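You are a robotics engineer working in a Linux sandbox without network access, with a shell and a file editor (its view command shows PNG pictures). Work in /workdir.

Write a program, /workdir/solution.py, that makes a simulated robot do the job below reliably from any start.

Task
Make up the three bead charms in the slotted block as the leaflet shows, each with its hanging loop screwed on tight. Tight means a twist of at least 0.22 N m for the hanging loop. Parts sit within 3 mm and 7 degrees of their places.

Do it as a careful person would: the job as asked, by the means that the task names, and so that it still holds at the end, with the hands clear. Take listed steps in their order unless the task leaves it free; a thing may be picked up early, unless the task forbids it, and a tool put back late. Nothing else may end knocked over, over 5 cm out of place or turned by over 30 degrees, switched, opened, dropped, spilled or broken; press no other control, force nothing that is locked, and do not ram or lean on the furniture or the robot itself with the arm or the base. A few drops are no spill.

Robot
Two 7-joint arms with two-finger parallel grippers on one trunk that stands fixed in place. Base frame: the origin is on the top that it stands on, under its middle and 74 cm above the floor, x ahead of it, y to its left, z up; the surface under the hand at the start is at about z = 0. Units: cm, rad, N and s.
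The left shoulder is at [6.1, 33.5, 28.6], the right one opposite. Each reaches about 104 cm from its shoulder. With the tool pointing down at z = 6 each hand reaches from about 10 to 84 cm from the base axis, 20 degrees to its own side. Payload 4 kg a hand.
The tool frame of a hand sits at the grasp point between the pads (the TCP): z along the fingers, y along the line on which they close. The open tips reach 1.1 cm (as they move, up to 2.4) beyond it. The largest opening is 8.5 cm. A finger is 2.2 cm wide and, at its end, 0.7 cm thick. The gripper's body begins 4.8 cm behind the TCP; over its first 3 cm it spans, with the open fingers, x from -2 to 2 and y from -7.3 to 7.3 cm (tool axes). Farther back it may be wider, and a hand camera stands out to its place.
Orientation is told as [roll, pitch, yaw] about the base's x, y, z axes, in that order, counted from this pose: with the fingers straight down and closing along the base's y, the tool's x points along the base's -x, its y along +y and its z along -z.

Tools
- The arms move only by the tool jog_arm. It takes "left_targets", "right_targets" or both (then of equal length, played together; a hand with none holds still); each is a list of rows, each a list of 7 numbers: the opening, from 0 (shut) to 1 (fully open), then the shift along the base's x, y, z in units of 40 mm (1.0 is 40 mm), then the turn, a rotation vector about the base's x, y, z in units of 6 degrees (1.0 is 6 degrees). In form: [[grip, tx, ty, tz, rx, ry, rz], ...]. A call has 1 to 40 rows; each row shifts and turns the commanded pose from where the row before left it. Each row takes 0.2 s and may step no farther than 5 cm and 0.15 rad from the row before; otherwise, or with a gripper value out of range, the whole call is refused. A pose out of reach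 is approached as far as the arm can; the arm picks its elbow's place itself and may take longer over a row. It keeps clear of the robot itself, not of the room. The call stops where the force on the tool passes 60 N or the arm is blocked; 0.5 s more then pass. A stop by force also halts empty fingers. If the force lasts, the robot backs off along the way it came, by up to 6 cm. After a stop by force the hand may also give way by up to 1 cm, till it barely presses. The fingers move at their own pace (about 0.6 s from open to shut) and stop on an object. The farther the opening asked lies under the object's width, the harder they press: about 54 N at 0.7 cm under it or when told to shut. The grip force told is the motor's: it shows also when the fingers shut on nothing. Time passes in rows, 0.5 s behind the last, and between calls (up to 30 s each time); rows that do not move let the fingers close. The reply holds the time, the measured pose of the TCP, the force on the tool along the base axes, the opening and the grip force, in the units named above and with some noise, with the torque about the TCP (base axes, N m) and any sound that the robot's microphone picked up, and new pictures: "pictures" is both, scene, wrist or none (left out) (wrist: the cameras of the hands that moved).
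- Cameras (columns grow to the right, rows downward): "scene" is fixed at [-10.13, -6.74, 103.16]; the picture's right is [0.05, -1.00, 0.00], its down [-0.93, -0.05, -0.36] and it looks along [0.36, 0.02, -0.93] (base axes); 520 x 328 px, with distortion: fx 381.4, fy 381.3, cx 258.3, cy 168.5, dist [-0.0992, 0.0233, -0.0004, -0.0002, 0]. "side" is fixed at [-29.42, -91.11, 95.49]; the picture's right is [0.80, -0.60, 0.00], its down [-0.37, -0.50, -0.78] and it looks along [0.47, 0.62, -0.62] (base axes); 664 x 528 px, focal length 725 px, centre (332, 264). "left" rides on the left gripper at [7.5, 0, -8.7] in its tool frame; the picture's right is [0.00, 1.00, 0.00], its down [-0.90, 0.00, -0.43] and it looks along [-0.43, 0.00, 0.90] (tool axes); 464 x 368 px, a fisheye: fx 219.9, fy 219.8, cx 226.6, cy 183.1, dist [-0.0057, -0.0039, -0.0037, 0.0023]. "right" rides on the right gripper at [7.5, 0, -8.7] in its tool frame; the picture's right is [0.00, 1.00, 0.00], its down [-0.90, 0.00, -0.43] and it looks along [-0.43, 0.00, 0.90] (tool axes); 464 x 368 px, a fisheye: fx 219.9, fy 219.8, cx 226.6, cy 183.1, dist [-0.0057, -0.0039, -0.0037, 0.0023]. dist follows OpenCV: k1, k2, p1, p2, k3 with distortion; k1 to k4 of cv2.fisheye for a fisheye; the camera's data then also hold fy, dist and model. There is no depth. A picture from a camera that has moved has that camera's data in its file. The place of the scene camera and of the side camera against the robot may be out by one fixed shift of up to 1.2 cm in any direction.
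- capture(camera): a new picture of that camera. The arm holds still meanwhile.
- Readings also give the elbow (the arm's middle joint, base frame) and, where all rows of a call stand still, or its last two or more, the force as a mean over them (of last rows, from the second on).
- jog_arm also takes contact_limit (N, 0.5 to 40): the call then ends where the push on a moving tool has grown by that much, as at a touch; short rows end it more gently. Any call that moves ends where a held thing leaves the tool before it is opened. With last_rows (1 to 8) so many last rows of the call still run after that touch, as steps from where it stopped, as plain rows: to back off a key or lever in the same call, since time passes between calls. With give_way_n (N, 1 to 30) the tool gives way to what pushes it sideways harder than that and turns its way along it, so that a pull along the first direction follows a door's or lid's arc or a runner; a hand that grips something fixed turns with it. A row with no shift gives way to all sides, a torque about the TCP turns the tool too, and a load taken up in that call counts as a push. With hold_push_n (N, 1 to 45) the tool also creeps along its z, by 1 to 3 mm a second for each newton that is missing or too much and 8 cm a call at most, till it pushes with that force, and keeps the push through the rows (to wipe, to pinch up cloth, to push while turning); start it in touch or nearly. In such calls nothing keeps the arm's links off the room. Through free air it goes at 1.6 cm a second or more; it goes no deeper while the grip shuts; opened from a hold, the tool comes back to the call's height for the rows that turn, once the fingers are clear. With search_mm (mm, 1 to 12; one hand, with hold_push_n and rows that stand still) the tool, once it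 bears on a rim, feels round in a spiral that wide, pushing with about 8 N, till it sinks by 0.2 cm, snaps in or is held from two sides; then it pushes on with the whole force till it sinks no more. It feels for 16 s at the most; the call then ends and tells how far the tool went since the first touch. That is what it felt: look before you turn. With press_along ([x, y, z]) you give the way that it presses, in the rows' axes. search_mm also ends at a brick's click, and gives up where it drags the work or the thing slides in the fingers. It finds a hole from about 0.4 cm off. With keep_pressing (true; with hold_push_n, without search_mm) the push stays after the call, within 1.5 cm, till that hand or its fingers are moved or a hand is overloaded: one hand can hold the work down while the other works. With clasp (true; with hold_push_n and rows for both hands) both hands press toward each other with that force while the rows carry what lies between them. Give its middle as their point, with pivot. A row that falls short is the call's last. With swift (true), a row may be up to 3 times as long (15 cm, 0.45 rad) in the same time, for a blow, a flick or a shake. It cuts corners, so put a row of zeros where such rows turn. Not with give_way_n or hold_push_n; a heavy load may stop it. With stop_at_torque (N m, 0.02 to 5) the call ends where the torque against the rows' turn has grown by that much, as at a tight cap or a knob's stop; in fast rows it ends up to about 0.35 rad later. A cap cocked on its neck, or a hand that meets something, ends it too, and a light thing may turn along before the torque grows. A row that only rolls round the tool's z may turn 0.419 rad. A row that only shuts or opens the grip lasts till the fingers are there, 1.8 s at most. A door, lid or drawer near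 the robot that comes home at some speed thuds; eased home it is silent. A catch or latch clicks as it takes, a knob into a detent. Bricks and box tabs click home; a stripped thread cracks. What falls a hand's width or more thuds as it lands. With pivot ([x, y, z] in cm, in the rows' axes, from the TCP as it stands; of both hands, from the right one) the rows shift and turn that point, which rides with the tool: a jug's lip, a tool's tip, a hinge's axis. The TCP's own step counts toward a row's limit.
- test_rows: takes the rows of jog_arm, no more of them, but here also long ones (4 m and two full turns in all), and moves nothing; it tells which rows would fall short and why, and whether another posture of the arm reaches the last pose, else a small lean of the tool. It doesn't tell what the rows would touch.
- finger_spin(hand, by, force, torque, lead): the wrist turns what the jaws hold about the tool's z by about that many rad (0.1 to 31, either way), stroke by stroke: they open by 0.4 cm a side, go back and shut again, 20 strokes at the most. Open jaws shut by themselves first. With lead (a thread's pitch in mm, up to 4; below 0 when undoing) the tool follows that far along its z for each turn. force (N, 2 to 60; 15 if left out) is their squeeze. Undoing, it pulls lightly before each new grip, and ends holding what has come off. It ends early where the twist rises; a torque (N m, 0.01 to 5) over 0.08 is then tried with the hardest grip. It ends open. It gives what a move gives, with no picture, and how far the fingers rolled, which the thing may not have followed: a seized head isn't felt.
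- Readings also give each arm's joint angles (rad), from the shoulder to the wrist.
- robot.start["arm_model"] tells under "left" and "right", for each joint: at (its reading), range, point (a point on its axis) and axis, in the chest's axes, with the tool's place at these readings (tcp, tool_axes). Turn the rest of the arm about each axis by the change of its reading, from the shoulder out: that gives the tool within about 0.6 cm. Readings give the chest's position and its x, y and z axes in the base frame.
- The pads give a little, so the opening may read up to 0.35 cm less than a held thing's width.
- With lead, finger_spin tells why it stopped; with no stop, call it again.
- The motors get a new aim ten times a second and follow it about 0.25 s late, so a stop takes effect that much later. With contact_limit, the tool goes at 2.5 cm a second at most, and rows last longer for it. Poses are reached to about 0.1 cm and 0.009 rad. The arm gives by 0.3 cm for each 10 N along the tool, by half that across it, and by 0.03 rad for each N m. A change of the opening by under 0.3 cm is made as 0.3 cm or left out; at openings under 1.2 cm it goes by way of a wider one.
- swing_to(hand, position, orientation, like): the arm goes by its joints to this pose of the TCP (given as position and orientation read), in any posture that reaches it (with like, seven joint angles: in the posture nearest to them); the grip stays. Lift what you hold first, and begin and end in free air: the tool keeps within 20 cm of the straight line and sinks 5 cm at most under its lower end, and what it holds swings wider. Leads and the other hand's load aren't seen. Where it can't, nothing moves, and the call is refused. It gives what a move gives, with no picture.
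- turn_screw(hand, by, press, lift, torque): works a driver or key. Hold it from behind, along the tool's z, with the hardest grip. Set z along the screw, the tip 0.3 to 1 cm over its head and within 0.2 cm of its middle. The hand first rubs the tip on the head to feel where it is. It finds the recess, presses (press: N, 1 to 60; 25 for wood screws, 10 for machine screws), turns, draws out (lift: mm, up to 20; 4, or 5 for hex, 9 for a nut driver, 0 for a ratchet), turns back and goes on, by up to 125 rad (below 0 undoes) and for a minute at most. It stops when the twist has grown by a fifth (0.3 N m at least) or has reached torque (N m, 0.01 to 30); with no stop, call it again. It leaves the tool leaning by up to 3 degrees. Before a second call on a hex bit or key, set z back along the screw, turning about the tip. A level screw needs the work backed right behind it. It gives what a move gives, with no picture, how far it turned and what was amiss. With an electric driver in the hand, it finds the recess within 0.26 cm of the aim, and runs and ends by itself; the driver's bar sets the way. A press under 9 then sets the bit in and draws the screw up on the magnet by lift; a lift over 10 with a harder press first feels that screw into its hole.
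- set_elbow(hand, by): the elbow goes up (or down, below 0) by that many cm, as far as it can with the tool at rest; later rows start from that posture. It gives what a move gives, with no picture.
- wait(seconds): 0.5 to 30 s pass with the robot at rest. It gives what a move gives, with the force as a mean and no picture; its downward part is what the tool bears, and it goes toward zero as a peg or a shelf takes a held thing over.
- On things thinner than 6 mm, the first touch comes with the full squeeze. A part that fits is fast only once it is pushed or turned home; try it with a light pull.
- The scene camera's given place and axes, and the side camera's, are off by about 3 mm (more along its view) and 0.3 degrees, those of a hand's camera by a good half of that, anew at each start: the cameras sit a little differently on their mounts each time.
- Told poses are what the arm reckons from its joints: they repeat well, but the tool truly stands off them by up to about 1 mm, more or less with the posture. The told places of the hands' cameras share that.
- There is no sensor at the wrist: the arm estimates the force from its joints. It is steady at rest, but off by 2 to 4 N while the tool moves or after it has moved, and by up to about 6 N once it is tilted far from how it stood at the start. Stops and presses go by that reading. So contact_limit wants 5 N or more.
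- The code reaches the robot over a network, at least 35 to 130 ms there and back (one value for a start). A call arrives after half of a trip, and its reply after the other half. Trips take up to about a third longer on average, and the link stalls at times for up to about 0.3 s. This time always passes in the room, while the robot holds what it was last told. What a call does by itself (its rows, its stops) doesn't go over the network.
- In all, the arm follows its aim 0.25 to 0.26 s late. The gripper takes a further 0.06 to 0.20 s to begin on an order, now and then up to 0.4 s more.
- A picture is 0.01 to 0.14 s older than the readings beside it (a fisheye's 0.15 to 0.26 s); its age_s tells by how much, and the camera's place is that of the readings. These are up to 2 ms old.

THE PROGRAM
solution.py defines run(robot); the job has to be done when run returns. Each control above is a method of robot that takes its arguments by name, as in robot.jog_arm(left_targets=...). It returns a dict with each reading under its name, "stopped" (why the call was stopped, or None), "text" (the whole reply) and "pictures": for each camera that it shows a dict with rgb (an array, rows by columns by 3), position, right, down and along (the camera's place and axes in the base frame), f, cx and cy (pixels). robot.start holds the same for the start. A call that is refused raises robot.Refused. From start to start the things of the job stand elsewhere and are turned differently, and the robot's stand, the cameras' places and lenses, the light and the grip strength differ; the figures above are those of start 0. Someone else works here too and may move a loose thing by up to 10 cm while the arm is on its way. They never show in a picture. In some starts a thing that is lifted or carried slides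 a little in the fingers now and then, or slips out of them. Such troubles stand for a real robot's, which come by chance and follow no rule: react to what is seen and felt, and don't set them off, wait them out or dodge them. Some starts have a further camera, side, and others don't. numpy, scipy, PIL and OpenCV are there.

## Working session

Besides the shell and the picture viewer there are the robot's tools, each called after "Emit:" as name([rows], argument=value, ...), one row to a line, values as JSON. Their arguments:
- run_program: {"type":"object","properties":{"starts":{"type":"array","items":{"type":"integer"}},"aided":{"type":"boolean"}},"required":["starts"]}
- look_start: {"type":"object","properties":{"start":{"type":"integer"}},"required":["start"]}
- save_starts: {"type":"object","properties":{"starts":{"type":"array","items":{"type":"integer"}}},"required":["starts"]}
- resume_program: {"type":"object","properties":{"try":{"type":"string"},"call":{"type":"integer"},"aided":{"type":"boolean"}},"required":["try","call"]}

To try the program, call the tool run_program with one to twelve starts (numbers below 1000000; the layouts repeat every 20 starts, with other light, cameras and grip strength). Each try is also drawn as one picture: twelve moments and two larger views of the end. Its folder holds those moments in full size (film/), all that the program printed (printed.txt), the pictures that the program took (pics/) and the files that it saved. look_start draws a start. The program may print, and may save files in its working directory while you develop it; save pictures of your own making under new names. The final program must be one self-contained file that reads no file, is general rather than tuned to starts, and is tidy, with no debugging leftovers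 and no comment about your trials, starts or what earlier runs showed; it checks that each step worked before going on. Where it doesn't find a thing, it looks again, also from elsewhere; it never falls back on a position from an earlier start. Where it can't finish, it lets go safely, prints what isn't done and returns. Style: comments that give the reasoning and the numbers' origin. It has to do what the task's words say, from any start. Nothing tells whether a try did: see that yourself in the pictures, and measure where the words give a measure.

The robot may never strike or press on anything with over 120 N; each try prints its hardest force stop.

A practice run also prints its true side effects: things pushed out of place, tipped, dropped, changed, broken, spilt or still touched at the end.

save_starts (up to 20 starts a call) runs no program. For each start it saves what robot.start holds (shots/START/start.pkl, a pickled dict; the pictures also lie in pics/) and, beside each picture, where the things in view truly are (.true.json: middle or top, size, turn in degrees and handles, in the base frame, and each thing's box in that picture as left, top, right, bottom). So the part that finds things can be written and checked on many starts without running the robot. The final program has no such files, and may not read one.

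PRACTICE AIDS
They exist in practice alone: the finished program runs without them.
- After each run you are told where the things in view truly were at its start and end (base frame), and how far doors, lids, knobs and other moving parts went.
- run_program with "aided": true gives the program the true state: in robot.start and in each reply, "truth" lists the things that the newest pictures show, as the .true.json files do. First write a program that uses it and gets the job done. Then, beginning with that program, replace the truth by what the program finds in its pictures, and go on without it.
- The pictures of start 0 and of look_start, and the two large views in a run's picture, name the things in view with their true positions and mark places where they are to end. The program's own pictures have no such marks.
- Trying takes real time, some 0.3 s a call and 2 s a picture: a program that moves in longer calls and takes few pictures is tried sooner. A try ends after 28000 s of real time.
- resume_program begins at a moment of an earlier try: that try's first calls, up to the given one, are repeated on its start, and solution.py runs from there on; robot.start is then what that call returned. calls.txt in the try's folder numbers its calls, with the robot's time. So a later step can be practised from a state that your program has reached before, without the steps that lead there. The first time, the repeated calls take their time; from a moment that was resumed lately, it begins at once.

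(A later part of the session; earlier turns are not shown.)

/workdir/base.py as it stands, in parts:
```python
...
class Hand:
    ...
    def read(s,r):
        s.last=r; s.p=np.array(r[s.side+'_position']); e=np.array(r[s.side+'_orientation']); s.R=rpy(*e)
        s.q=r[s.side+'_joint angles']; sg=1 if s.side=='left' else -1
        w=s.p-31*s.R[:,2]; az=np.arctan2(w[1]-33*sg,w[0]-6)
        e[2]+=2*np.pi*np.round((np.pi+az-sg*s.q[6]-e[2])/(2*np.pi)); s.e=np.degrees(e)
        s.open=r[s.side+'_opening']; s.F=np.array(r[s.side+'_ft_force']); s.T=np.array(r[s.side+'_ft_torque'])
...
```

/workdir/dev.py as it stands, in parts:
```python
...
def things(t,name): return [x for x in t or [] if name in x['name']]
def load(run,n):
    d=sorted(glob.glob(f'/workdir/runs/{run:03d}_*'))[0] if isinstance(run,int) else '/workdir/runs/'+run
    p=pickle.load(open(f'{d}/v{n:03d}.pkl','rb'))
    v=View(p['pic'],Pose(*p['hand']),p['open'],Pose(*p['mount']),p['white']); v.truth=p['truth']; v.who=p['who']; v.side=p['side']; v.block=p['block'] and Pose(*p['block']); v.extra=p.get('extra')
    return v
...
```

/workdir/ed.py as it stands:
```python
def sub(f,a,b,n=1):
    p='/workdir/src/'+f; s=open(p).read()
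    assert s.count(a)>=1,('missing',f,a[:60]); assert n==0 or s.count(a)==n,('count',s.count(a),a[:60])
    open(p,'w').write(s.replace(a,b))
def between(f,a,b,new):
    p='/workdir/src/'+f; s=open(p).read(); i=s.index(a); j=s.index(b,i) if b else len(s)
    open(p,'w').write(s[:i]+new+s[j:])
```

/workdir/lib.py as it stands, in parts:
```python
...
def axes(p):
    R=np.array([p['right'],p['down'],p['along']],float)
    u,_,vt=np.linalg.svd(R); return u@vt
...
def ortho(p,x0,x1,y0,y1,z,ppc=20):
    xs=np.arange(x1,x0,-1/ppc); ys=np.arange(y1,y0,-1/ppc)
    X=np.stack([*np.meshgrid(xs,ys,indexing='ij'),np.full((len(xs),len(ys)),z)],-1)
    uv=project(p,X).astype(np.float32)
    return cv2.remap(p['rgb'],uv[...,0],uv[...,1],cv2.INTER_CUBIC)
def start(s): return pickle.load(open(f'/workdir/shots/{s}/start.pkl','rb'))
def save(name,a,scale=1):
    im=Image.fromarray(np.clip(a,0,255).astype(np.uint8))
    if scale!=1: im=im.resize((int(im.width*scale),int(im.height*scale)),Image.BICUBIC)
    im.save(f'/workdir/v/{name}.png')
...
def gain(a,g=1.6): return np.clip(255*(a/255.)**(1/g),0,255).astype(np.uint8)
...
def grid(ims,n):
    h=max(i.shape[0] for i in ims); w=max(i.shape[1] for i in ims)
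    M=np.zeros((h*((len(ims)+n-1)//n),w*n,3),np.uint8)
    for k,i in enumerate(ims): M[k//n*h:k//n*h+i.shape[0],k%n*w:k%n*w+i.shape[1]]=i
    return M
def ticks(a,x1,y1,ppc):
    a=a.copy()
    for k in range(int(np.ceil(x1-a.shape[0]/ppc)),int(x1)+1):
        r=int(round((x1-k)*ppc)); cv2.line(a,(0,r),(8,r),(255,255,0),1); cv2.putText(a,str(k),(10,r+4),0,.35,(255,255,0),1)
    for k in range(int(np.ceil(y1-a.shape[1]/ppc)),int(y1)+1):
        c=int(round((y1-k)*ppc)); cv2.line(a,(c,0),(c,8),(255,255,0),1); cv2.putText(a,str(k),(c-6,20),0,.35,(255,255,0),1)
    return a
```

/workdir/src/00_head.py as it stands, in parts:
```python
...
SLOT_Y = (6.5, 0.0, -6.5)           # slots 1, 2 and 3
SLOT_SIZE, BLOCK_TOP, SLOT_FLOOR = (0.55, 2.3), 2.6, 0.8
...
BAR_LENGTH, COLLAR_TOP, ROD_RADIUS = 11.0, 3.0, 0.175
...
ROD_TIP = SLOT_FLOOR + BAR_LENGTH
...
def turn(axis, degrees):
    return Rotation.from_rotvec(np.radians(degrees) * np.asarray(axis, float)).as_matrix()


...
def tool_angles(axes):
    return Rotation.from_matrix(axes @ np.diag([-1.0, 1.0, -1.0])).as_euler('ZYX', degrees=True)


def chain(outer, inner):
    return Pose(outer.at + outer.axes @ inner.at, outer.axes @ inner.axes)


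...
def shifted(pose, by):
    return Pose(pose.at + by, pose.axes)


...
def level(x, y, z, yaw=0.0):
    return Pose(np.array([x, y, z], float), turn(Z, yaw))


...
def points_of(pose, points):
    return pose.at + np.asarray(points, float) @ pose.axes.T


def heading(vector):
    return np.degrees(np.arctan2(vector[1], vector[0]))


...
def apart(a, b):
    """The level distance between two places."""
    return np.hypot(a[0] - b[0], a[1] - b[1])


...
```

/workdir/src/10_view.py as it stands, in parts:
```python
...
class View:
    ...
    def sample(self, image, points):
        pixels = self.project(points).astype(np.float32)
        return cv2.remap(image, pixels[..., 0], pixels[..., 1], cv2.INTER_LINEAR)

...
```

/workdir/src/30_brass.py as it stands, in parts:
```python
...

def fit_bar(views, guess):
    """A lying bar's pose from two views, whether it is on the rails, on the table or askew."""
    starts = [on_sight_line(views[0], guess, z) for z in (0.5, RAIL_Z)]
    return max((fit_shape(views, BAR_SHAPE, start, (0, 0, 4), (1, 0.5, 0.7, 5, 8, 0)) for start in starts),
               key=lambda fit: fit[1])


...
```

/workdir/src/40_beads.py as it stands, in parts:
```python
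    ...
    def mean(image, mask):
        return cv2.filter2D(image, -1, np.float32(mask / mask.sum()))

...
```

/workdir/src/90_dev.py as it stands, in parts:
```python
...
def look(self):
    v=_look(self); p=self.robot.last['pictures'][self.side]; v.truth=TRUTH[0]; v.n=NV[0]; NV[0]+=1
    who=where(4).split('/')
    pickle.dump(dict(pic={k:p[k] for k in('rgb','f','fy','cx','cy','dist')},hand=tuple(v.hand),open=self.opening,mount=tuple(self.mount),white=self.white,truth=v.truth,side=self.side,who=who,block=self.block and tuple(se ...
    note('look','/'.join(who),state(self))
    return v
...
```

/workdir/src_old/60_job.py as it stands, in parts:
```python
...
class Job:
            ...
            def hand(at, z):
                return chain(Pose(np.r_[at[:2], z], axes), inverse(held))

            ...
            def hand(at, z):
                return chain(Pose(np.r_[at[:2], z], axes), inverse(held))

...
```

View /workdir/v/a.png

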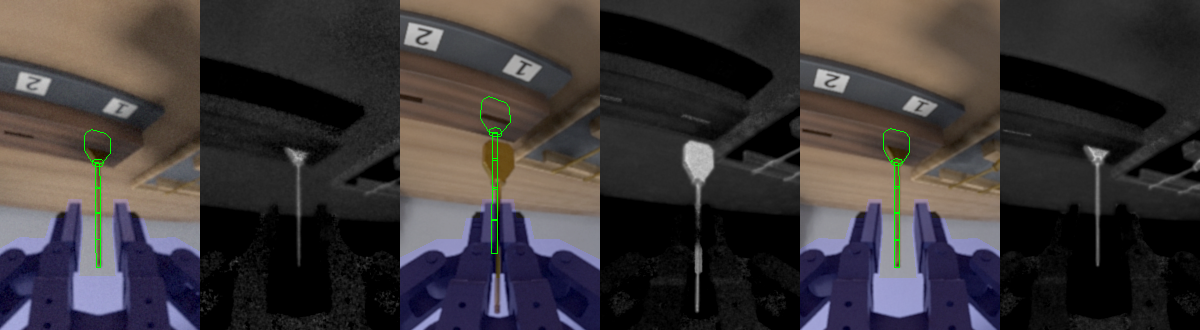

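```bash
cd /workdir && awk '/===== bar2/,/===== bar3/' runs/027_start13/log.txt | grep -E 'fit_bar|found|let go|!!!' | sed -n 1,14p | cut -c1-170; echo; awk '/===== loop3/,0' runs/027_start5/log.txt | grep -vE 'brass|swung|CONTAC' | head -24 | cut -c1-200; echo; awk '/===== loop3/,0' runs/027_start12/log.txt | grep -vE 'brass|swung|CONTAC|shut screw' | cut -c1-230 | (head -14; echo ...; tail -8)
```

```text
[175s v16]    fit_bar <[26.12 31.    2.17] z[0.99, -0.12, 0.0] h-7> 0.97
[175s v16] found bar <[26.12 31.    2.17] z[0.99, -0.12, 0.0] h-7> true-est [ 0.02 -0.03  0.03] tilt 90 yaw -97.0
[204s v17]    SWING REFUSED [26.6  6.1 23.5] [ -0. -45.   0.] it found no way there; nothing moved
[208s v17] !!! Setback cross/swing/go the left arm did not get to [26.6  6.1 23.5]
[208s v17]    SWING REFUSED [32.2 30.2 23.5] [ 0. 45. -6.] it found no way there; nothing moved
[220s v17] let go l [32.12 30.19  7.29] [-6. 45.  1.] q[  41   64   59  101  -32   88 -138] F[-0.3  0.3 -2.3] o1.41
[232s v19]    fit_bar <[26.06 30.93  2.14] z[0.99, -0.12, -0.05] h-7> 0.93
[232s v19] found bar <[26.06 30.93  2.14] z[0.99, -0.12, -0.05] h-7> true-est [ 0.08 -0.08  0.36] tilt 90 yaw -97.0
[246s v19] !!! Setback stand_bar/fetch_bar it has to be laid on the rails
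[258s v19] let go l [27.08 30.82  8.64] [173.  -9.   0.] q[  5  19  -1 138   1  31   1] F[-0.4  1.8 -1. ] o3.15
[265s v21]    fit_bar <[26.25 31.01  2.16] z[0.99, -0.12, -0.05] h-7> 0.94
[265s v21] found bar <[26.25 31.01  2.16] z[0.99, -0.12, -0.05] h-7> true-est [ 0.   -0.05  0.32] tilt 90 yaw -97.0
[279s v21] !!! Setback stand_bar/fetch_bar it has to be laid on the rails
[291s v21] let go l [27.1  30.79  8.67] [173.  -9.   0.] q[  5  19   0 138   0  31   1] F[-0.1  0.9 -1.1] o3.15

[1683s v93] ===== loop3 1791r
[1690s v94] look fetch/find/view_down/view_from l [24.64 34.2  15.17] [75.  0.  0.] q[ -3  -1   1 142   0  39 109] F[2.1 0.6 0.4] o2.6
[1706s v95] look find/examine_loop/view_down/view_from l [22.28 15.31  6.2 ] [-90.  -0.   0.] q[  38   23  -12  143   17   15 -156] F[0.8 0.5 0.8] o2.6
[1718s v96] look find/examine_loop/view_aslant/view_from l [21.95 22.83  8.13] [150. -10.   0.] q[ 21  20 -13 141   7  30 -10] F[ 0.8  1.2 -0.2] o2.6
[1718s v96]    fit_loop <[22.46 22.72  1.22] z[0.0, 0.0, 1.0] h-23> 0.96
[1718s v96] found loop <[22.46 22.72  1.22] z[0.0, 0.0, 1.0] h-23> true-est [ 1.94 11.48 -0.02] tilt 0 yaw -74.0
[1732s v96]    shut fetch/lift 0.40
[1733s v96] !!! Slipped lift/rise/send it slipped out of the fingers
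[1743s v97] look fetch/find/view_down/view_from l [16.75 17.73 15.16] [-135.    0.    0.] q[ 50  -1  -5 143   0  39 -99] F[1.4 0.6 0.5] o2.0
[1759s v98] look find/examine_loop/view_down/view_from l [29.7  28.56  6.16] [30. -0.  0.] q[ 18  22   9 143 -12  16 152] F[ 1.1  0.1 -0.7] o2.0
[1771s v99] look find/examine_loop/view_aslant/view_from l [23.1  25.71  8.17] [150. -10.   0.] q[ 24  19   0 142   2  30   4] F[1.4 0.5 0.1] o2.0
[1771s v99]    fit_loop <[23.23 24.75  1.17] z[-0.04, 0.97, -0.24] h90> 0.88
[1771s v99] found loop <[23.23 24.75  1.17] z[-0.04, 0.97, -0.24] h90> true-est [1.2  8.77 0.9 ] tilt 0 yaw -74.0
[1788s v99]    shut fetch/lift 1.40
[1790s v99] lifted l [23.6  25.29  7.35] [-120.  -30.   -0.] q[-14  29  -2 141 -36  36 -14] F[1.  2.8 0.1] o1.4 held <[0.49 0.   2.14] z[0.83, -0.52, -0.2] h-211> true-est [ 1.15  8.77 -3.18] tilt 0 y
[1790s v99] !!! Setback add_loop/fetch it has to be put down upright and within reach
[1798s v100] look put_down/free_spot/view_down/view_from l [13.17  8.27 10.13] [105.   0.  -0.] q[ 63  17 -13 137   8  27  -8] F[ 1.4  0.3 -0.2] o1.4
[1798s v100] free spot [15.  7.  0.]
[1816s v100] let go l [14.16  6.77  6.86] [-165.   12.   -0.] q[  88   25    3  136   26   24 -124] F[ 2.3  0.3 -1.2] o2.41
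[1826s v101] look fetch/find/view_down/view_from l [13.13 14.35 15.19] [105.  -0.  -0.] q[ 67   1  -2 141   1  39   5] F[1.5 0.2 0.7] o2.41
[1834s v102] look find/examine_loop/view_down/view_from l [20.96 12.5   6.15] [45.  0. -0.] q[ 56  23   4 141  -5  16  87] F[ 0.6  0.9 -0.5] o2.41
[1843s v103] look find/examine_loop/view_aslant/view_from l [16.32  8.02  8.08] [105. -10.   0.] q[ 69  25   1 127   1  37   5] F[1.5 2.6 1.5] o2.41
[1843s v103]    fit_loop <[15.66  7.41  0.7 ] z[0.73, 0.54, -0.41] h35> 0.88
[1843s v103] found loop <[15.66  7.41  0.7 ] z[0.73, 0.54, -0.41] h35> true-est [ 8.22 26.41  1.49] tilt 0 yaw -74.0

[1776s v93] ===== loop3 1859r
[1783s v94] look fetch/find/view_down/view_from l [24.81 34.45 15.03] [75. -0.  0.] q[ -3  -1   1 142   1  39 109] F[0.7 0.1 0.5] o2.61
[1800s v95] look find/examine_loop/view_down/view_from l [22.2  14.33  5.98] [-90.  -0.   0.] q[  41   23   -9  142   14   15 -154] F[ 0.7 -0.9  0.5] o2.61
[1812s v96] look find/examine_loop/view_aslant/view_from l [21.22 22.04  8.01] [150. -10.   0.] q[ 26  20 -10 142   5  29 -10] F[-0.1 -0.9  1. ] o2.61
[1812s v96]    fit_loop <[22.42 21.77  1.42] z[0.0, 0.0, 1.0] h-18> 0.97
[1812s v96] found loop <[22.42 21.77  1.42] z[0.0, 0.0, 1.0] h-18> true-est [ 1.48 11.63 -0.22] tilt 0 yaw -72.0
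[1827s v96]    shut fetch/lift 0.39
[1828s v96] lifted l [22.31 21.79  8.44] [162. -12.  -0.] q[ 24  21  -8 138   0  33 -14] F[ 0.1 -0.4 -1.4] o0.39 held <[0.81 0.   3.22] z[-0.21, -0.0, -0.98] h0> true-est [ 1.47 11.64 -3.92] tilt 0 yaw -72.0
[1843s v97] look add_loop l [27.56 -5.5  15.5 ] [ 89. -12.  -0.] q[63 34 -2 90  7 67 23] F[0.7 0.4 1.8] o0.39
[1845s v98] look add_loop l [27.54 -5.43 16.03] [ 89. -12.  -0.] q[63 34 -2 89  7 67 23] F[ 0.3  0.  -1.4] o0.39
[1845s v98]    change has_risen 0.033
[1845s v98]    change has_risen 0.146
[1854s v98]    shut add_loop/screw_loop 0.39
[1856s v98]    roll -50 -49.9 T0.0 l [27.55 -5.55 15.39] [39.  0.  0.] q[ 49  29 -17 100  10  52  70] F[ 0.2 -0.3 -0.1] o0.39 [('char', [27.7, -5.5, 6.3], -92.0, 0)]
...
[1984s v98]    roll -3 -2.9 T0.3 l [27.6  -5.52 15.39] [97.  0.  0.] q[ 58  28  -3 101   2  52  21] F[ 0.1 -0.6 -0.4] o0.39 [('char', [27.7, -5.5, 6.3], -93.0, 0)]
[1985s v98]    roll -3 -3.2 T0.26 l [27.61 -5.52 15.39] [94.  0. -0.] q[ 58  28  -4 101   3  52  23] F[ 0.1 -1.2 -0.2] o0.45 [('char', [27.7, -5.5, 6.3], -94.0, 0)]
[1986s v98]    roll -3 -2.7 T0.28 l [27.62 -5.52 15.39] [91.  0. -0.] q[ 57  28  -5 101   3  52  26] F[ 1.  -1.4 -0.2] o0.45 [('char', [27.7, -5.5, 6.3], -94.0, 0)]
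[1987s v98]    roll -3 -2.9 T0.28 l [27.62 -5.51 15.39] [88.  0. -0.] q[ 57  28  -6 101   3  52  28] F[ 0.9 -1.6  0.2] o0.45 [('char', [27.7, -5.5, 6.3], -94.0, 0)]
[1987s v98]    roll -3 -3.2 T0.06 l [27.61 -5.52 15.39] [85.  0. -0.] q[ 56  28  -7 101   4  52  31] F[ 1.5 -1.5 -0.2] o0.45 [('char', [27.7, -5.5, 6.3], -94.0, 0)]
[1988s v98]    roll -3 -3.1 T0.35 l [27.64 -5.51 15.39] [82.  0. -0.] q[ 55  28  -7 101   5  52  34] F[ 1.4 -0.8  0.2] o0.45 [('char', [27.7, -5.5, 6.3], -94.0, 0)]
[1989s v98]    roll -3 -2.8 T0.27 l [27.62 -5.52 15.39] [79.  0. -0.] q[ 55  28  -8 101   5  52  36] F[ 1.1 -0.6 -0.3] o0.48 [('char', [27.7, -5.5, 6.3], -94.0, 0)]
[1989s v98] !!! Trouble add_loop/screw_loop its ring slips in the jaws
```

```bash
cd /workdir && cat > rolls.py <<'EOF'
import sys,re,glob
for f in sorted(glob.glob(f'runs/{sys.argv[1]}*/log.txt')):
    L=open(f).read().split('===== ')
    for part in L:
        if not part.startswith('loop'): continue
        tot=0; seq=[]; shut=0; grips=[]
        for l in part.split('\n'):
            m=re.search(r'shut add_loop/screw_loop ([\d.]+)',l)
            if m: shut=float(m[1]); seq.append('|')
            m=re.search(r'roll (-?\d+) (-?[\d.]+) T(-?[\d.]+) .* o([\d.]+) (\[.*)',l)
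            if m and int(m[1])<0:
                tot-=float(m[2]); y=re.findall(r"\('char', \[.*?\], (-?[\d.]+), (\d+)",m[5])
                seq.append(f"{float(m[3])*100:.0f}"+(f"+{(float(m[4])-shut)*100:.0f}" if float(m[4])-shut>.025 else ''))
        if seq: print(f.split('/')[1][9:],part[:5],f'{tot:.0f}',y and y[0],' '.join(seq[-17:]))
EOF
python3 rolls.py 027
```

```text
1 loop1 2162 ('-94.0', '0') | -1 | 9 | 4 -2 1 1 18 12 14 32 33+4 22+4 27+4 46+4
1 loop2 2174 ('-95.0', '0') | 4 -7 15 -5 14 1 -2 4 21 19 15 16 22 36+4 47+8 38+12
1 loop3 2174 ('-95.0', '0') | -1 21 3 6 9 13 26 20 13 23 29+4 7+4 30+4 31+4 46+8 50+12
11 loop1 2171 ('-95.0', '0') 4 | 0 1 7 6 11 13 19 26 34+6 38+6 44+6 42+6 44+6 41+6 50+9
11 loop2 2171 ('-95.0', '0') 8 | -4 -3 -2 5 15 12 13 14 21 24 27+6 30+6 28+6 40+6 45+9
11 loop3 2171 ('-95.0', '0') -9 | 0 -2 -10 -4 -6 -3 2 -2 3 14 15 10 13 26+6 41+9
12 loop2 2163 ('-94.0', '0') | 5 | -1 | 1 8 -1 -14 4 9 2 29 24+6 28+6 21+6 54+6
12 loop3 2171 ('-94.0', '0') -6 | 4 -4 -9 -5 15 5 15 9 30 26+6 28+6 28+6 6+6 35+6 27+9
13 loop1 2171 ('-95.0', '0') -7 | -2 -3 -3 -2 5 11 13 18 22 28+6 31+6 33+6 36+6 45+6 54+9
13 loop3 2171 ('-95.0', '0') -4 | -2 3 1 4 10 8 11 12 13 15 16 21 13 26+6 42+9
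2 loop1 2174 ('-95.0', '0') | 2 0 -6 11 15 20 18 26 27 26 35 48 41 32 46+8 48+16
2 loop2 2174 ('-95.0', '0') | 1 -3 -2 2 5 14 20 2 11 12 17 11 17 24 43 54+10
2 loop3 2174 ('-94.0', '0') | -6 0 -11 -1 5 11 4 16 14 12 21 25 29 27 43+8 48+10
5 loop2 2171 ('-94.0', '0') 6 | 7 5 11 -1 11 21 32 12 20+4 49+4 35+4 36+4 45+4 50+4 63+8
7 loop1 2174 ('-95.0', '0') | -10 2 -13 -5 17 33 26 20 40 26 36 37 11 46 44+8 55+16
7 loop2 2174 ('-95.0', '0') | -10 -2 -2 0 -10 2 10 3 12 8 24 -1 10 30 48+8 52+16
7 loop3 2174 ('-95.0', '0') | 0 -16 -6 4 15 12 14 9 6 21 15 18 30 41 47+8 42+10
8 loop1 2171 ('-95.0', '0') 3 | 0 -8 9 10 0 17 35 40 37 33+3 34+3 41+3 29+3 44+3 48+9
8 loop2 2171 ('-95.0', '0') 3 | -7 -2 -4 -1 -4 -3 3 10 14 28 30 30 30+3 49+3 76+12
8 loop3 2171 ('-95.0', '0') -7 | 4 0 19 18 15 12 9 14 31 32 22 26+3 40+3 48+3 59+9
9 loop1 2174 ('-94.0', '0') | 10 11 -5 9 12 16 18 23 15+3 32+3 30+3 34+3 44+3 49+3 42+7 31+10
9 loop3 2174 ('-95.0', '1') | -4 -2 5 13 12 24 22 24 17 19 33+3 32+3 24+3 38+3 46+7 52+18
```

```bash
cd /workdir && awk '/===== loop2/,/===== loop3/' runs/027_start11/log.txt | grep -vE 'brass|swung|CONTAC|shut add|roll' | head -22 | cut -c1-190; echo; awk '/===== loop3/,0' runs/027_start5/log.txt | grep -E 'fit_loop|shut|let go|lifted' | cut -c1-150 | head -32; echo; grep -E 'LEAN|FOLLOW' runs/027_start{1,2,7,8,11}/log.txt | cut -c10-100; awk '/===== bar2/,/===== bar3/' runs/027_start2/log.txt | tail -7 | cut -c1-200
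```

```text
[1178s v78] ===== loop2 1538r
[1184s v79] look fetch/find/view_down/view_from l [24.64 34.32 15.4 ] [75.  0.  0.] q[ -3  -2   2 142   0  40 109] F[-0.7  0.  -0.6] o2.6
[1188s v80] look find/examine_loop/view_down/view_from l [29.79 25.17  6.39] [30. -0.  0.] q[ 13  23  -6 141  10  17 122] F[-0.6  0.   0. ] o2.6
[1199s v81] look find/examine_loop/view_aslant/view_from l [22.39 21.19  8.41] [150. -10.   0.] q[ 32  20  -2 139   0  31  -5] F[ 0.4 -0.1 -0.1] o2.6
[1199s v81]    fit_loop <[23.18 21.35  1.36] z[0.0, 0.0, 1.0] h-9> 0.97
[1199s v81] found loop <[23.18 21.35  1.36] z[0.0, 0.0, 1.0] h-9> true-est [-1.08 11.55 -0.16] tilt 0 yaw -60.0
[1213s v81]    shut fetch/lift 0.39
[1214s v81] !!! Slipped lift/rise/send it slipped out of the fingers
[1214s v81]    ! lift/rise/send l [22.99 21.37  8.42] [171.  -9.  -0.] q[ 31  19   1 140  -7  30 -14] F[-0.4 -0.2 -1.3] o0.0 stopped in row 3 (left hand): the held thing left the tool; the c
[1219s v82] look fetch/find/view_down/view_from l [16.16 17.67 15.4 ] [-150.   -0.    0.] q[ 46  -2 -10 142  -1  39 -85] F[-0.4 -0.5 -0.6] o1.99
[1234s v83] look find/examine_loop/view_down/view_from l [29.76 25.26  6.42] [30. -0.  0.] q[ 18  22   0 141   2  17 130] F[-1.2  0.5 -0.3] o1.99
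[1245s v84] look find/examine_loop/view_aslant/view_from l [22.38 21.25  8.38] [150. -10.   0.] q[ 28  20  -8 139   3  31  -9] F[-1.2  0.3 -1.2] o1.99
[1245s v84]    fit_loop <[23.16 21.42  1.27] z[0.0, 0.0, 1.0] h-187> 0.96
[1245s v84] found loop <[23.16 21.42  1.27] z[0.0, 0.0, 1.0] h-187> true-est [-1.06 11.48 -0.07] tilt 0 yaw -60.0
[1259s v84]    shut fetch/lift 0.39
[1260s v84] lifted l [22.98 21.5   8.41] [173.  -9.   0.] q[ 25  19  -4 140  -5  29 -18] F[ 0.1 -0.1 -0.7] o0.39 held <[0.66 0.   3.13] z[-0.16, 0.0, -0.99] h-0> true-est [-1.04 11.43 -4.02]
[1275s v85] look add_loop l [27.68  1.19 15.4 ] [90. -9.  0.] q[ 59  26  -1 104   6  58  27] F[ 0.1 -0.6 -0.8] o0.39
[1276s v86] look add_loop l [27.67  1.19 15.95] [90. -9.  0.] q[ 59  26  -1 103   6  59  27] F[ 0.2 -0.8 -1.7] o0.39
[1276s v86]    change has_risen 0.020
[1276s v86]    change has_risen 0.123
[1418s v86] ===== loop3 2068r

[1718s v96]    fit_loop <[22.46 22.72  1.22] z[0.0, 0.0, 1.0] h-23> 0.96
[1732s v96]    shut fetch/lift 0.40
[1771s v99]    fit_loop <[23.23 24.75  1.17] z[-0.04, 0.97, -0.24] h90> 0.88
[1788s v99]    shut fetch/lift 1.40
[1790s v99] lifted l [23.6  25.29  7.35] [-120.  -30.   -0.] q[-14  29  -2 141 -36  36 -14] F[1.  2.8 0.1] o1.4 held <[0.49 0.   2.14] z[0.83, -0.52, 
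[1816s v100] let go l [14.16  6.77  6.86] [-165.   12.   -0.] q[  88   25    3  136   26   24 -124] F[ 2.3  0.3 -1.2] o2.41
[1843s v103]    fit_loop <[15.66  7.41  0.7 ] z[0.73, 0.54, -0.41] h35> 0.88
[1864s v103]    shut fetch/lift 1.40
[1865s v103] lifted l [16.08  7.63  6.63] [-150.    0.    0.] q[ 69  23   2 137  -2  19 -96] F[ 1.7 -0.8  0.6] o1.4 held <[-0.52  0.    1.86] z[0.9, -
[1893s v104] let go l [15.1   7.02  6.61] [-165.   12.   -0.] q[  86   25    3  136   27   23 -124] F[0.7 0.8 0.5] o2.37
[1920s v107]    fit_loop <[14.79  7.15  0.64] z[0.77, 0.59, -0.24] h38> 0.85
[1941s v107]    shut fetch/lift 1.48
[1943s v107] lifted l [15.26  7.39  6.53] [-150.    0.    0.] q[ 71  23   1 137  -1  19 -99] F[1.  0.3 0.1] o1.48 held <[-0.54  0.    1.8 ] z[0.96, -0
[1971s v108] let go l [15.2   7.08  6.62] [-165.   12.   -0.] q[  86   25    3  136   27   23 -123] F[2.5 0.6 0.4] o2.48
[1997s v111]    fit_loop <[15.11  7.01  0.64] z[0.96, 0.26, 0.11] h5> 0.92
[2018s v111]    shut fetch/lift 1.40
[2019s v111] lifted l [15.57  7.09  6.62] [-170.    0.    0.] q[ 72  24   3 136  -3  20 -76] F[ 1.5  1.9 -1.4] o1.4 held <[-0.48  0.    1.8 ] z[0.99, 
[2046s v112] let go l [15.13  7.04  6.65] [-165.   12.    0.] q[  87   25    5  137   28   22 -124] F[ 0.8  0.4 -1.1] o2.37
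[2072s v115]    fit_loop <[15.14  7.03  0.62] z[0.96, 0.26, 0.09] h5> 0.91
[2093s v115]    shut fetch/lift 1.40
[2094s v115] lifted l [15.66  7.2   6.57] [-170.    0.    0.] q[ 72  24   4 137  -3  20 -76] F[ 1.4 -1.  -0.2] o1.4 held <[-0.55  0.    1.88] z[0.99, 
[2120s v116] let go l [15.14  7.03  6.83] [-165.   12.    0.] q[  87   25    4  136   27   23 -124] F[ 0.8 -0.4 -1.1] o2.37
[2143s v119]    fit_loop <[15.13  6.87  0.59] z[0.95, 0.28, 0.1] h11> 0.92
[2162s v119]    shut fetch/lift 1.40
[2163s v119] lifted l [15.59  6.98  6.59] [-170.    0.   -0.] q[ 72  24   3 136  -3  20 -76] F[ 0.8  0.6 -0.2] o1.36 held <[-0.48  0.    1.84] z[0.99,
[2190s v120] let go l [15.08  7.05  6.67] [-165.   12.    0.] q[  88   25    5  137   27   23 -124] F[ 0.1 -0.3  1.2] o2.37
[2212s v123]    fit_loop <[14.9   7.6   0.64] z[0.96, 0.23, 0.12] h-8> 0.92
[2233s v123]    shut fetch/lift 1.56
[2234s v123] lifted l [15.34  7.66  6.55] [-170.    0.    0.] q[ 71  23   2 138  -3  19 -77] F[-0.7  1.5 -0.2] o1.56 held <[-0.44  0.    1.82] z[0.99,
[2261s v124] let go l [15.09  7.09  6.64] [-165.   12.    0.] q[  87   25    4  137   27   23 -124] F[ 0.8 -0.9  0. ] o2.6
[2288s v127]    fit_loop <[15.35  7.26  0.7 ] z[0.67, 0.59, -0.44] h41> 0.87
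[2309s v127]    shut fetch/lift 1.40

start1/log.txt:[467s v36] FOLLOW 3 [ 0.    0.01 -0.  ] 0.02 0.04
start1/log.txt:[1613s v88] FOLLOW 3 [-0.03 -0.   -0.01] 0.03 0.08
start2/log.txt:[440s v38] FOLLOW 3 [-0.02  0.02  0.02] 0.03 0.05
start2/log.txt:[1519s v90] FOLLOW 3 [0.04 0.02 0.03] 0.07 0.03
start7/log.txt:[473s v38] FOLLOW 3 [ 0.01  0.01 -0.01] 0.04 0.06
start7/log.txt:[1639s v92] FOLLOW 3 [-0.  0. -0.] 0.06 0.03
start8/log.txt:[502s v40] FOLLOW 3 [ 0.02 -0.01  0.02] 0.04 0.05
start8/log.txt:[1662s v96] FOLLOW 3 [ 0.   -0.05  0.03] 0.05 0.05
start11/log.txt:[490s v37] FOLLOW 3 [ 0.02 -0.01  0.  ] 0.05 0.03
start11/log.txt:[1634s v92] FOLLOW 3 [-0.   -0.01  0.01] 0.05 0.05
[191s v18] lifted l [40.31 30.97  7.27] [ 0. 45. -0.] q[-13  60 -28  80  15  90 161] F[-1.  -2.8 -0.9] o0.35 held <[3.55 0.04 5.05] z[-0.71, -0.0, -0.71] h0> true-est [-0.02  0.01  0.01] tilt 90 yaw -
[202s v18] hold true-est [ 0.03 -0.05 -0.07] tilt 0 yaw -90.0
[204s v19] look stand_bar/check_hold l [36.61  1.02 10.65] [  0. -45.  -1.] q[ 75  36   1 129  90  42  21] F[ 0.2 -3.5  0. ] o0.35
[204s v19]    fit check_hold <[38.78  0.9   3.98] z[-0.14, 0.0, 0.99] h-0> 0.87 moved [ 1.08 -0.12 -0.59]
[215s v20] look stand_bar l [33.74  1.    9.72] [ -0. -45.   0.] q[ 80  37   0 130  87  45  19] F[ 0.2 -2.5  0.4] o2.0
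[215s v20]    fit stand_bar <[37.7   1.02  0.77] z[-0.0, 0.0, 1.0] h0> 0.89 moved [0. 0. 0.]
[215s v20] ===== bar3 180r
```

```bash
cd /workdir && cat > t43.py <<'EOF'
from dev import *
prev=None
for f in sorted(glob.glob('runs/027_start2/v*.pkl')):
    p=pickle.load(open(f,'rb'))
    t=[(t['centre'],t['tilt']) for t in things(p['truth'],'bar') if apart(t['centre'],(37.7,1))<1]
    if t and t!=prev: print(f[-7:-4],p['who'][-2:],t); prev=t
ims=[]
for s in (4,1):
    p=lib.start(s)['pictures']['scene']; ims.append(lib.ticks(gain(lib.ortho(p,-5,80,-80,80,0,3.6),1.2),80,80,3.6)*0+gain(lib.ortho(p,-5,80,-80,80,0,3.6),1.2))
    for y in range(-80,81,20): cv2.putText(ims[-1],str(y),(int((80-y)*3.6)-8,10),0,.35,(0,255,0),1)
    for x in range(0,81,20): cv2.putText(ims[-1],str(x),(2,int((80-x)*3.6)+4),0,.35,(0,255,0),1)
save('a',grid(ims,2))
EOF
python3 t43.py; awk '/===== loop2/,/===== loop3/' runs/027_start2/log.txt | grep -E 'roll|CONTAC|lifted' | sed -n '1,7p;28,30p' | cut -c1-200
```

```text
019 ['stand_bar', 'check_hold'] [([37.7, 1.0, 10.0], 0)]
020 ['stand_bar'] [([37.7, 1.0, 6.3], 0)]
083 ['add_loop'] [([37.7, 1.0, 6.4], 0)]
084 ['add_loop'] [([37.7, 1.0, 6.9], 0)]
085 ['view_down', 'view_from'] [([37.5, 1.1, 6.3], 3)]
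090 ['view_down', 'view_from'] [([37.4, 1.1, 6.3], 4)]
[1132s v82]    ! fetch/feel/send l [30.98 30.92  2.9 ] [111.  -0.   0.] q[  5  30   0 143   1   7  64] F[-0.8 -3.   0.2] o2.27 stopped in row 13 (left hand): CONTACT
[1133s v82]    ! fetch/feel/send l [30.95 30.92  2.9 ] [111.  -0.   0.] q[  5  30   0 143   1   8  64] F[-2.2 -3.4  0. ] o2.27 stopped in row 2 (left hand): CONTACT
[1139s v82] lifted l [31.   30.9   8.23] [111.  -0.   0.] q[  4  19  -1 140   1  22  64] F[ 0.  -1.5 -0.1] o0.41 held <[-0.03  0.    3.16] z[-0.0, 0.0, -1.0] h0> true-est [ 0.02 -0.14  0.03] tilt 0 ya
[1150s v82]    ! add_loop/feel/send l [37.78  1.   15.41] [90. -0.  0.] q[44 29 -2 99  1 53 44] F[ 0.1 -1.3  0.8] o0.41 stopped in row 15 (left hand): CONTACT
[1152s v82]    ! add_loop/feel/send l [37.75  0.99 15.41] [90. -0.  0.] q[44 29 -2 99  1 53 44] F[ 0.1 -1.4  1. ] o0.41 stopped in row 4 (left hand): CONTACT
[1167s v84]    roll -35 -35.5 T0.08 l [37.68  1.05 15.35] [55.  0. -0.] q[ 37  29 -12  99   7  52  74] F[ 0.1 -1.  -1.8] o0.41 [('char', [37.7, 1.1, 6.3], -93.0, 0), ('hang', [37.7, 1.0, 13.0], -125.0
[1172s v84]    roll 180 180.4 T-0.02 l [37.77  1.03 15.37] [-125.    0.   -0.] q[ 69  32  36 100 -22  56 -80] F[ 0.1 -2.2 -1.5] o2.59 [('char', [37.7, 1.0, 6.3], -92.0, 0), ('hang', [37.7, 1.0, 13.0],
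[1280s v84]    roll -180 -180.0 T0.09 l [37.74  1.03 15.35] [54.  0. -0.] q[ 36  29 -13  99   8  52  73] F[-1.5 -2.3 -0.9] o0.41 [('char', [37.7, 1.0, 6.3], -93.0, 0), ('hang', [37.7, 1.0, 12.6], 54.0
[1285s v84]    roll 180 180.3 T-0.03 l [37.74  1.06 15.35] [-125.    0.   -0.] q[ 68  31  34 100 -21  55 -81] F[-0.8 -1.1 -2.5] o2.59 [('char', [37.7, 0.9, 6.3], -93.0, 0), ('hang', [37.7, 1.0, 12.6],
[1289s v84]    roll -112 -112.3 T0.01 l [37.73  0.99 15.34] [122.   0.  -0.] q[48 28  5 99 -3 52 15] F[ 0.3 -0.2 -1.1] o0.41 [('char', [37.7, 1.0, 6.3], -93.0, 0), ('hang', [37.7, 1.0, 12.6], -57.0, 0
```

View /workdir/v/a.png

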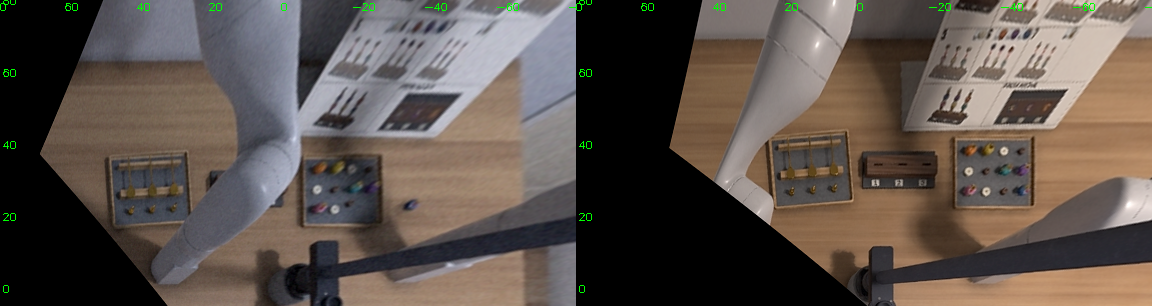

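```bash
cd /workdir && awk '/===== loop2/,/===== loop3/' runs/027_start2/log.txt | grep -E 'roll' | tail -4 | cut -c1-260;  awk '/===== loop3/,0' runs/027_start2/log.txt | head -3 | cut -c1-200; for s in 1 7 8 11 13 9; do python3 - <<EOF
import pickle,glob
f=sorted(glob.glob('/workdir/runs/027_start$s/v*.pkl'))[-1]; p=pickle.load(open(f,'rb'))
print($s,[(t['name'][:4],t['centre'],t['tilt']) for t in p['truth'] if 'bar' in t['name'] and t['centre'][2]>5 or 'loop' in t['name']])
EOF
done; grep -h 'change thread' runs/027*/log.txt | awk '{print $NF}' | sort -n | head -5 | xargs; grep -h 'fit stand_bar' runs/027*/log.txt | sed 's/.*> //' | awk '{print $1}' | sort -n | head -12 | xargs
```

```text
[1300s v84]    roll -3 -3.1 T0.17 l [37.73  1.02 15.41] [87.  0. -0.] q[42 29 -4 99  2 52 46] F[-1.6  0.4 -0.3] o0.41 [('char', [37.7, 1.1, 6.4], -94.0, 0), ('hang', [37.7, 1.0, 12.7], -92.0, 0)]
[1302s v84]    roll -3 -2.9 T0.24 l [37.73  1.   15.42] [84.  0. -0.] q[42 29 -5 99  3 52 48] F[-1.1  0.9 -1.4] o0.43 [('char', [37.7, 1.0, 6.4], -94.0, 0), ('hang', [37.7, 1.0, 12.7], -94.0, 0)]
[1303s v84]    roll -3 -2.6 T0.43 l [37.76  1.01 15.42] [81.  0. -0.] q[41 29 -5 99  3 52 51] F[-2.  -0.2 -0.1] o0.43 [('char', [37.7, 1.0, 6.4], -95.0, 0), ('hang', [37.8, 1.0, 12.7], -95.0, 0)]
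[1303s v84]    roll -3 -2.9 T0.54 l [37.72  0.98 15.42] [78.  0. -1.] q[41 29 -6 99  4 52 53] F[-1.1 -1.8 -0.9] o0.51 [('char', [37.7, 1.0, 6.4], -95.0, 0), ('hang', [37.7, 1.0, 12.7], -95.0, 0)]
[1306s v84] ===== loop3 2064r
[1312s v85] look fetch/find/view_down/view_from l [25.49 28.91 15.18] [165.  -0.  -0.] q[ 11   0  -1 141   1  39   3] F[-0.7 -2.4  1.1] o2.59
[1312s v85]    brass [] [[29.5, 16.9]]
1 [('char', [32.7, -2.5, 6.3], 0), ('char', [32.7, -9.0, 6.3], 0), ('char', [32.7, -15.5, 6.3], 0), ('hang', [32.7, -9.1, 12.6], 0)]
7 [('char', [27.7, 7.5, 6.3], 0), ('char', [27.7, 1.0, 6.3], 0), ('char', [27.7, -5.5, 6.3], 0), ('hang', [27.7, 0.9, 12.6], 0)]
8 [('char', [27.7, 17.5, 6.3], 0), ('char', [27.7, 11.0, 6.3], 0), ('char', [27.7, 4.5, 6.3], 0), ('hang', [27.7, 11.0, 12.6], 0)]
11 [('char', [27.7, 7.5, 6.3], 0), ('char', [27.7, 1.0, 6.3], 0), ('char', [27.7, -5.5, 6.3], 0), ('hang', [27.7, -5.5, 12.6], 0)]
13 [('char', [27.7, 12.5, 6.3], 0), ('char', [27.7, -0.5, 6.3], 0), ('hang', [27.7, -0.6, 12.6], 0)]
9 [('char', [27.7, 12.5, 6.3], 0), ('char', [27.7, -0.5, 6.3], 0), ('hang', [23.9, 39.0, 1.9], 0)]
0.183 0.191 0.193 0.198 0.203
-0.20 -0.14 -0.02 0.16 0.23 0.40 0.67 0.69 0.72 0.74 0.78 0.80
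```

```bash
cd /workdir && cat > /tmp/e.py <<'EOF'
import sys; sys.path.insert(0,'/workdir')
from ed import *
sub('30_brass.py','''def fit_bar(views, guess):''','''def find_rod(view, seat, low):
    """A standing rod as a ridge of brass above height `low`. Returns how far its tip is off its place
    (a slot has 3.5 degrees of play, across the paddle only) and the ridge's height."""
    brass, heights = view.brass(), np.linspace(low, ROD_TIP - 0.3, 30)[:, None] - SLOT_FLOOR
    leans = np.arange(-0.8, 0.81, 0.04)[:, None] * seat.axes[:, 0]
    lines = seat.at + heights * Z + leans[:, None] * (heights - 0.9) / (BAR_LENGTH - 0.9)
    aside = turn(Z, heading(seat.at - view.camera.at)) @ Y
    rod = np.mean([view.sample(brass, lines + side * aside) for side in (-0.1, 0, 0.1)], axis=0)
    ground = np.maximum(*(view.sample(brass, lines + side * aside) for side in (-0.4, 0.4)))
    seen = view.sample(view.clear, lines)
    ridges = ((rod - ground) * seen).sum(1) / (seen.sum(1) + 2)
    best = (ridges - 0.04 * np.linalg.norm(leans, axis=1)).argmax()
    return leans[best], ridges[best]


def fit_bar(views, guess):''')
EOF
python3 /tmp/e.py; cat > t44.py <<'EOF'
from dev import *
E=[];B=[];N=[]
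for d in sorted(glob.glob('runs/02[67]_*')):
    run=d[5:]
    for f in sorted(glob.glob(d+'/v*.pkl')):
        who=pickle.load(open(f,'rb'))['who']
        if who[-2:]!=['thread_bead','check_hold'] and who!=['stand_bar']: continue
        v=load(run,int(f[-7:-4])); bars=[t for t in things(v.truth,'bar') if t['centre'][2]>5]
        if who==['stand_bar']:
            slot=int(np.argmin([abs(v.block.at[1]+y-points_of(v.hand,(0,0,5.8))[1]) for y in SLOT_Y])); seat=chain(v.block,level(0,SLOT_Y[slot],SLOT_FLOOR))
            t=[t for t in bars if apart(t['centre'],seat.at)<1]
            o,r=find_rod(v,seat,4.1); (B if t else N).append(r)
            if t and r<.25: print('bar',run,f[-7:-4],r,t[0]['tilt'])
            N.append(find_rod(v,shifted(seat,1.3*Y),4.1)[1]); continue
        t=min(bars,key=lambda t:apart(t['centre'],v.hand.at+2.5*v.hand.axes[:,0])) ; slot=int(np.argmin([abs(v.block.at[1]+y-t['centre'][1]) for y in SLOT_Y]))
        top=max([3.8]+[x['centre'][2]+{'d':.7,'s':.45,'c':1.25}[x['name'][0]] for x in v.truth if apart(x['centre'],t['centre'])<.8 and 'bar' not in x['name'] and x['centre'][2]<12])
        seat=chain(v.block,level(0,SLOT_Y[slot],SLOT_FLOOR)); o,r=find_rod(v,seat,top+.3); E.append((o[0],r))
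        if t['tilt'] or abs(o[0])>.17 or r<.15: print(run,f[-7:-4],round(top,1),t['tilt'],o[:1],round(r,2),round(tool_angles(v.hand.axes)[0]))
print(len(E),np.percentile(E,[0,10,50,90,100],axis=0).T,'\nbar',np.percentile(B,[0,10,50,100]),'none',np.percentile(N,[0,50,90,100]))
EOF
python3 t44.py
```

```text
026_start1 030 3.8 4 [-0.68] 0.38 -140
026_start1 042 3.8 1 [-0.28] 0.28 -140
bar 027_start4 014 0.24678113 0
bar 027_start4 023 0.23536523 0
155 [[-0.68 -0.04  0.    0.08  0.12]
 [ 0.19  0.24  0.31  0.42  0.49]] 
bar [0.24 0.29 0.39 0.53] none [-0.08 -0.01 -0.   -0.  ]
```

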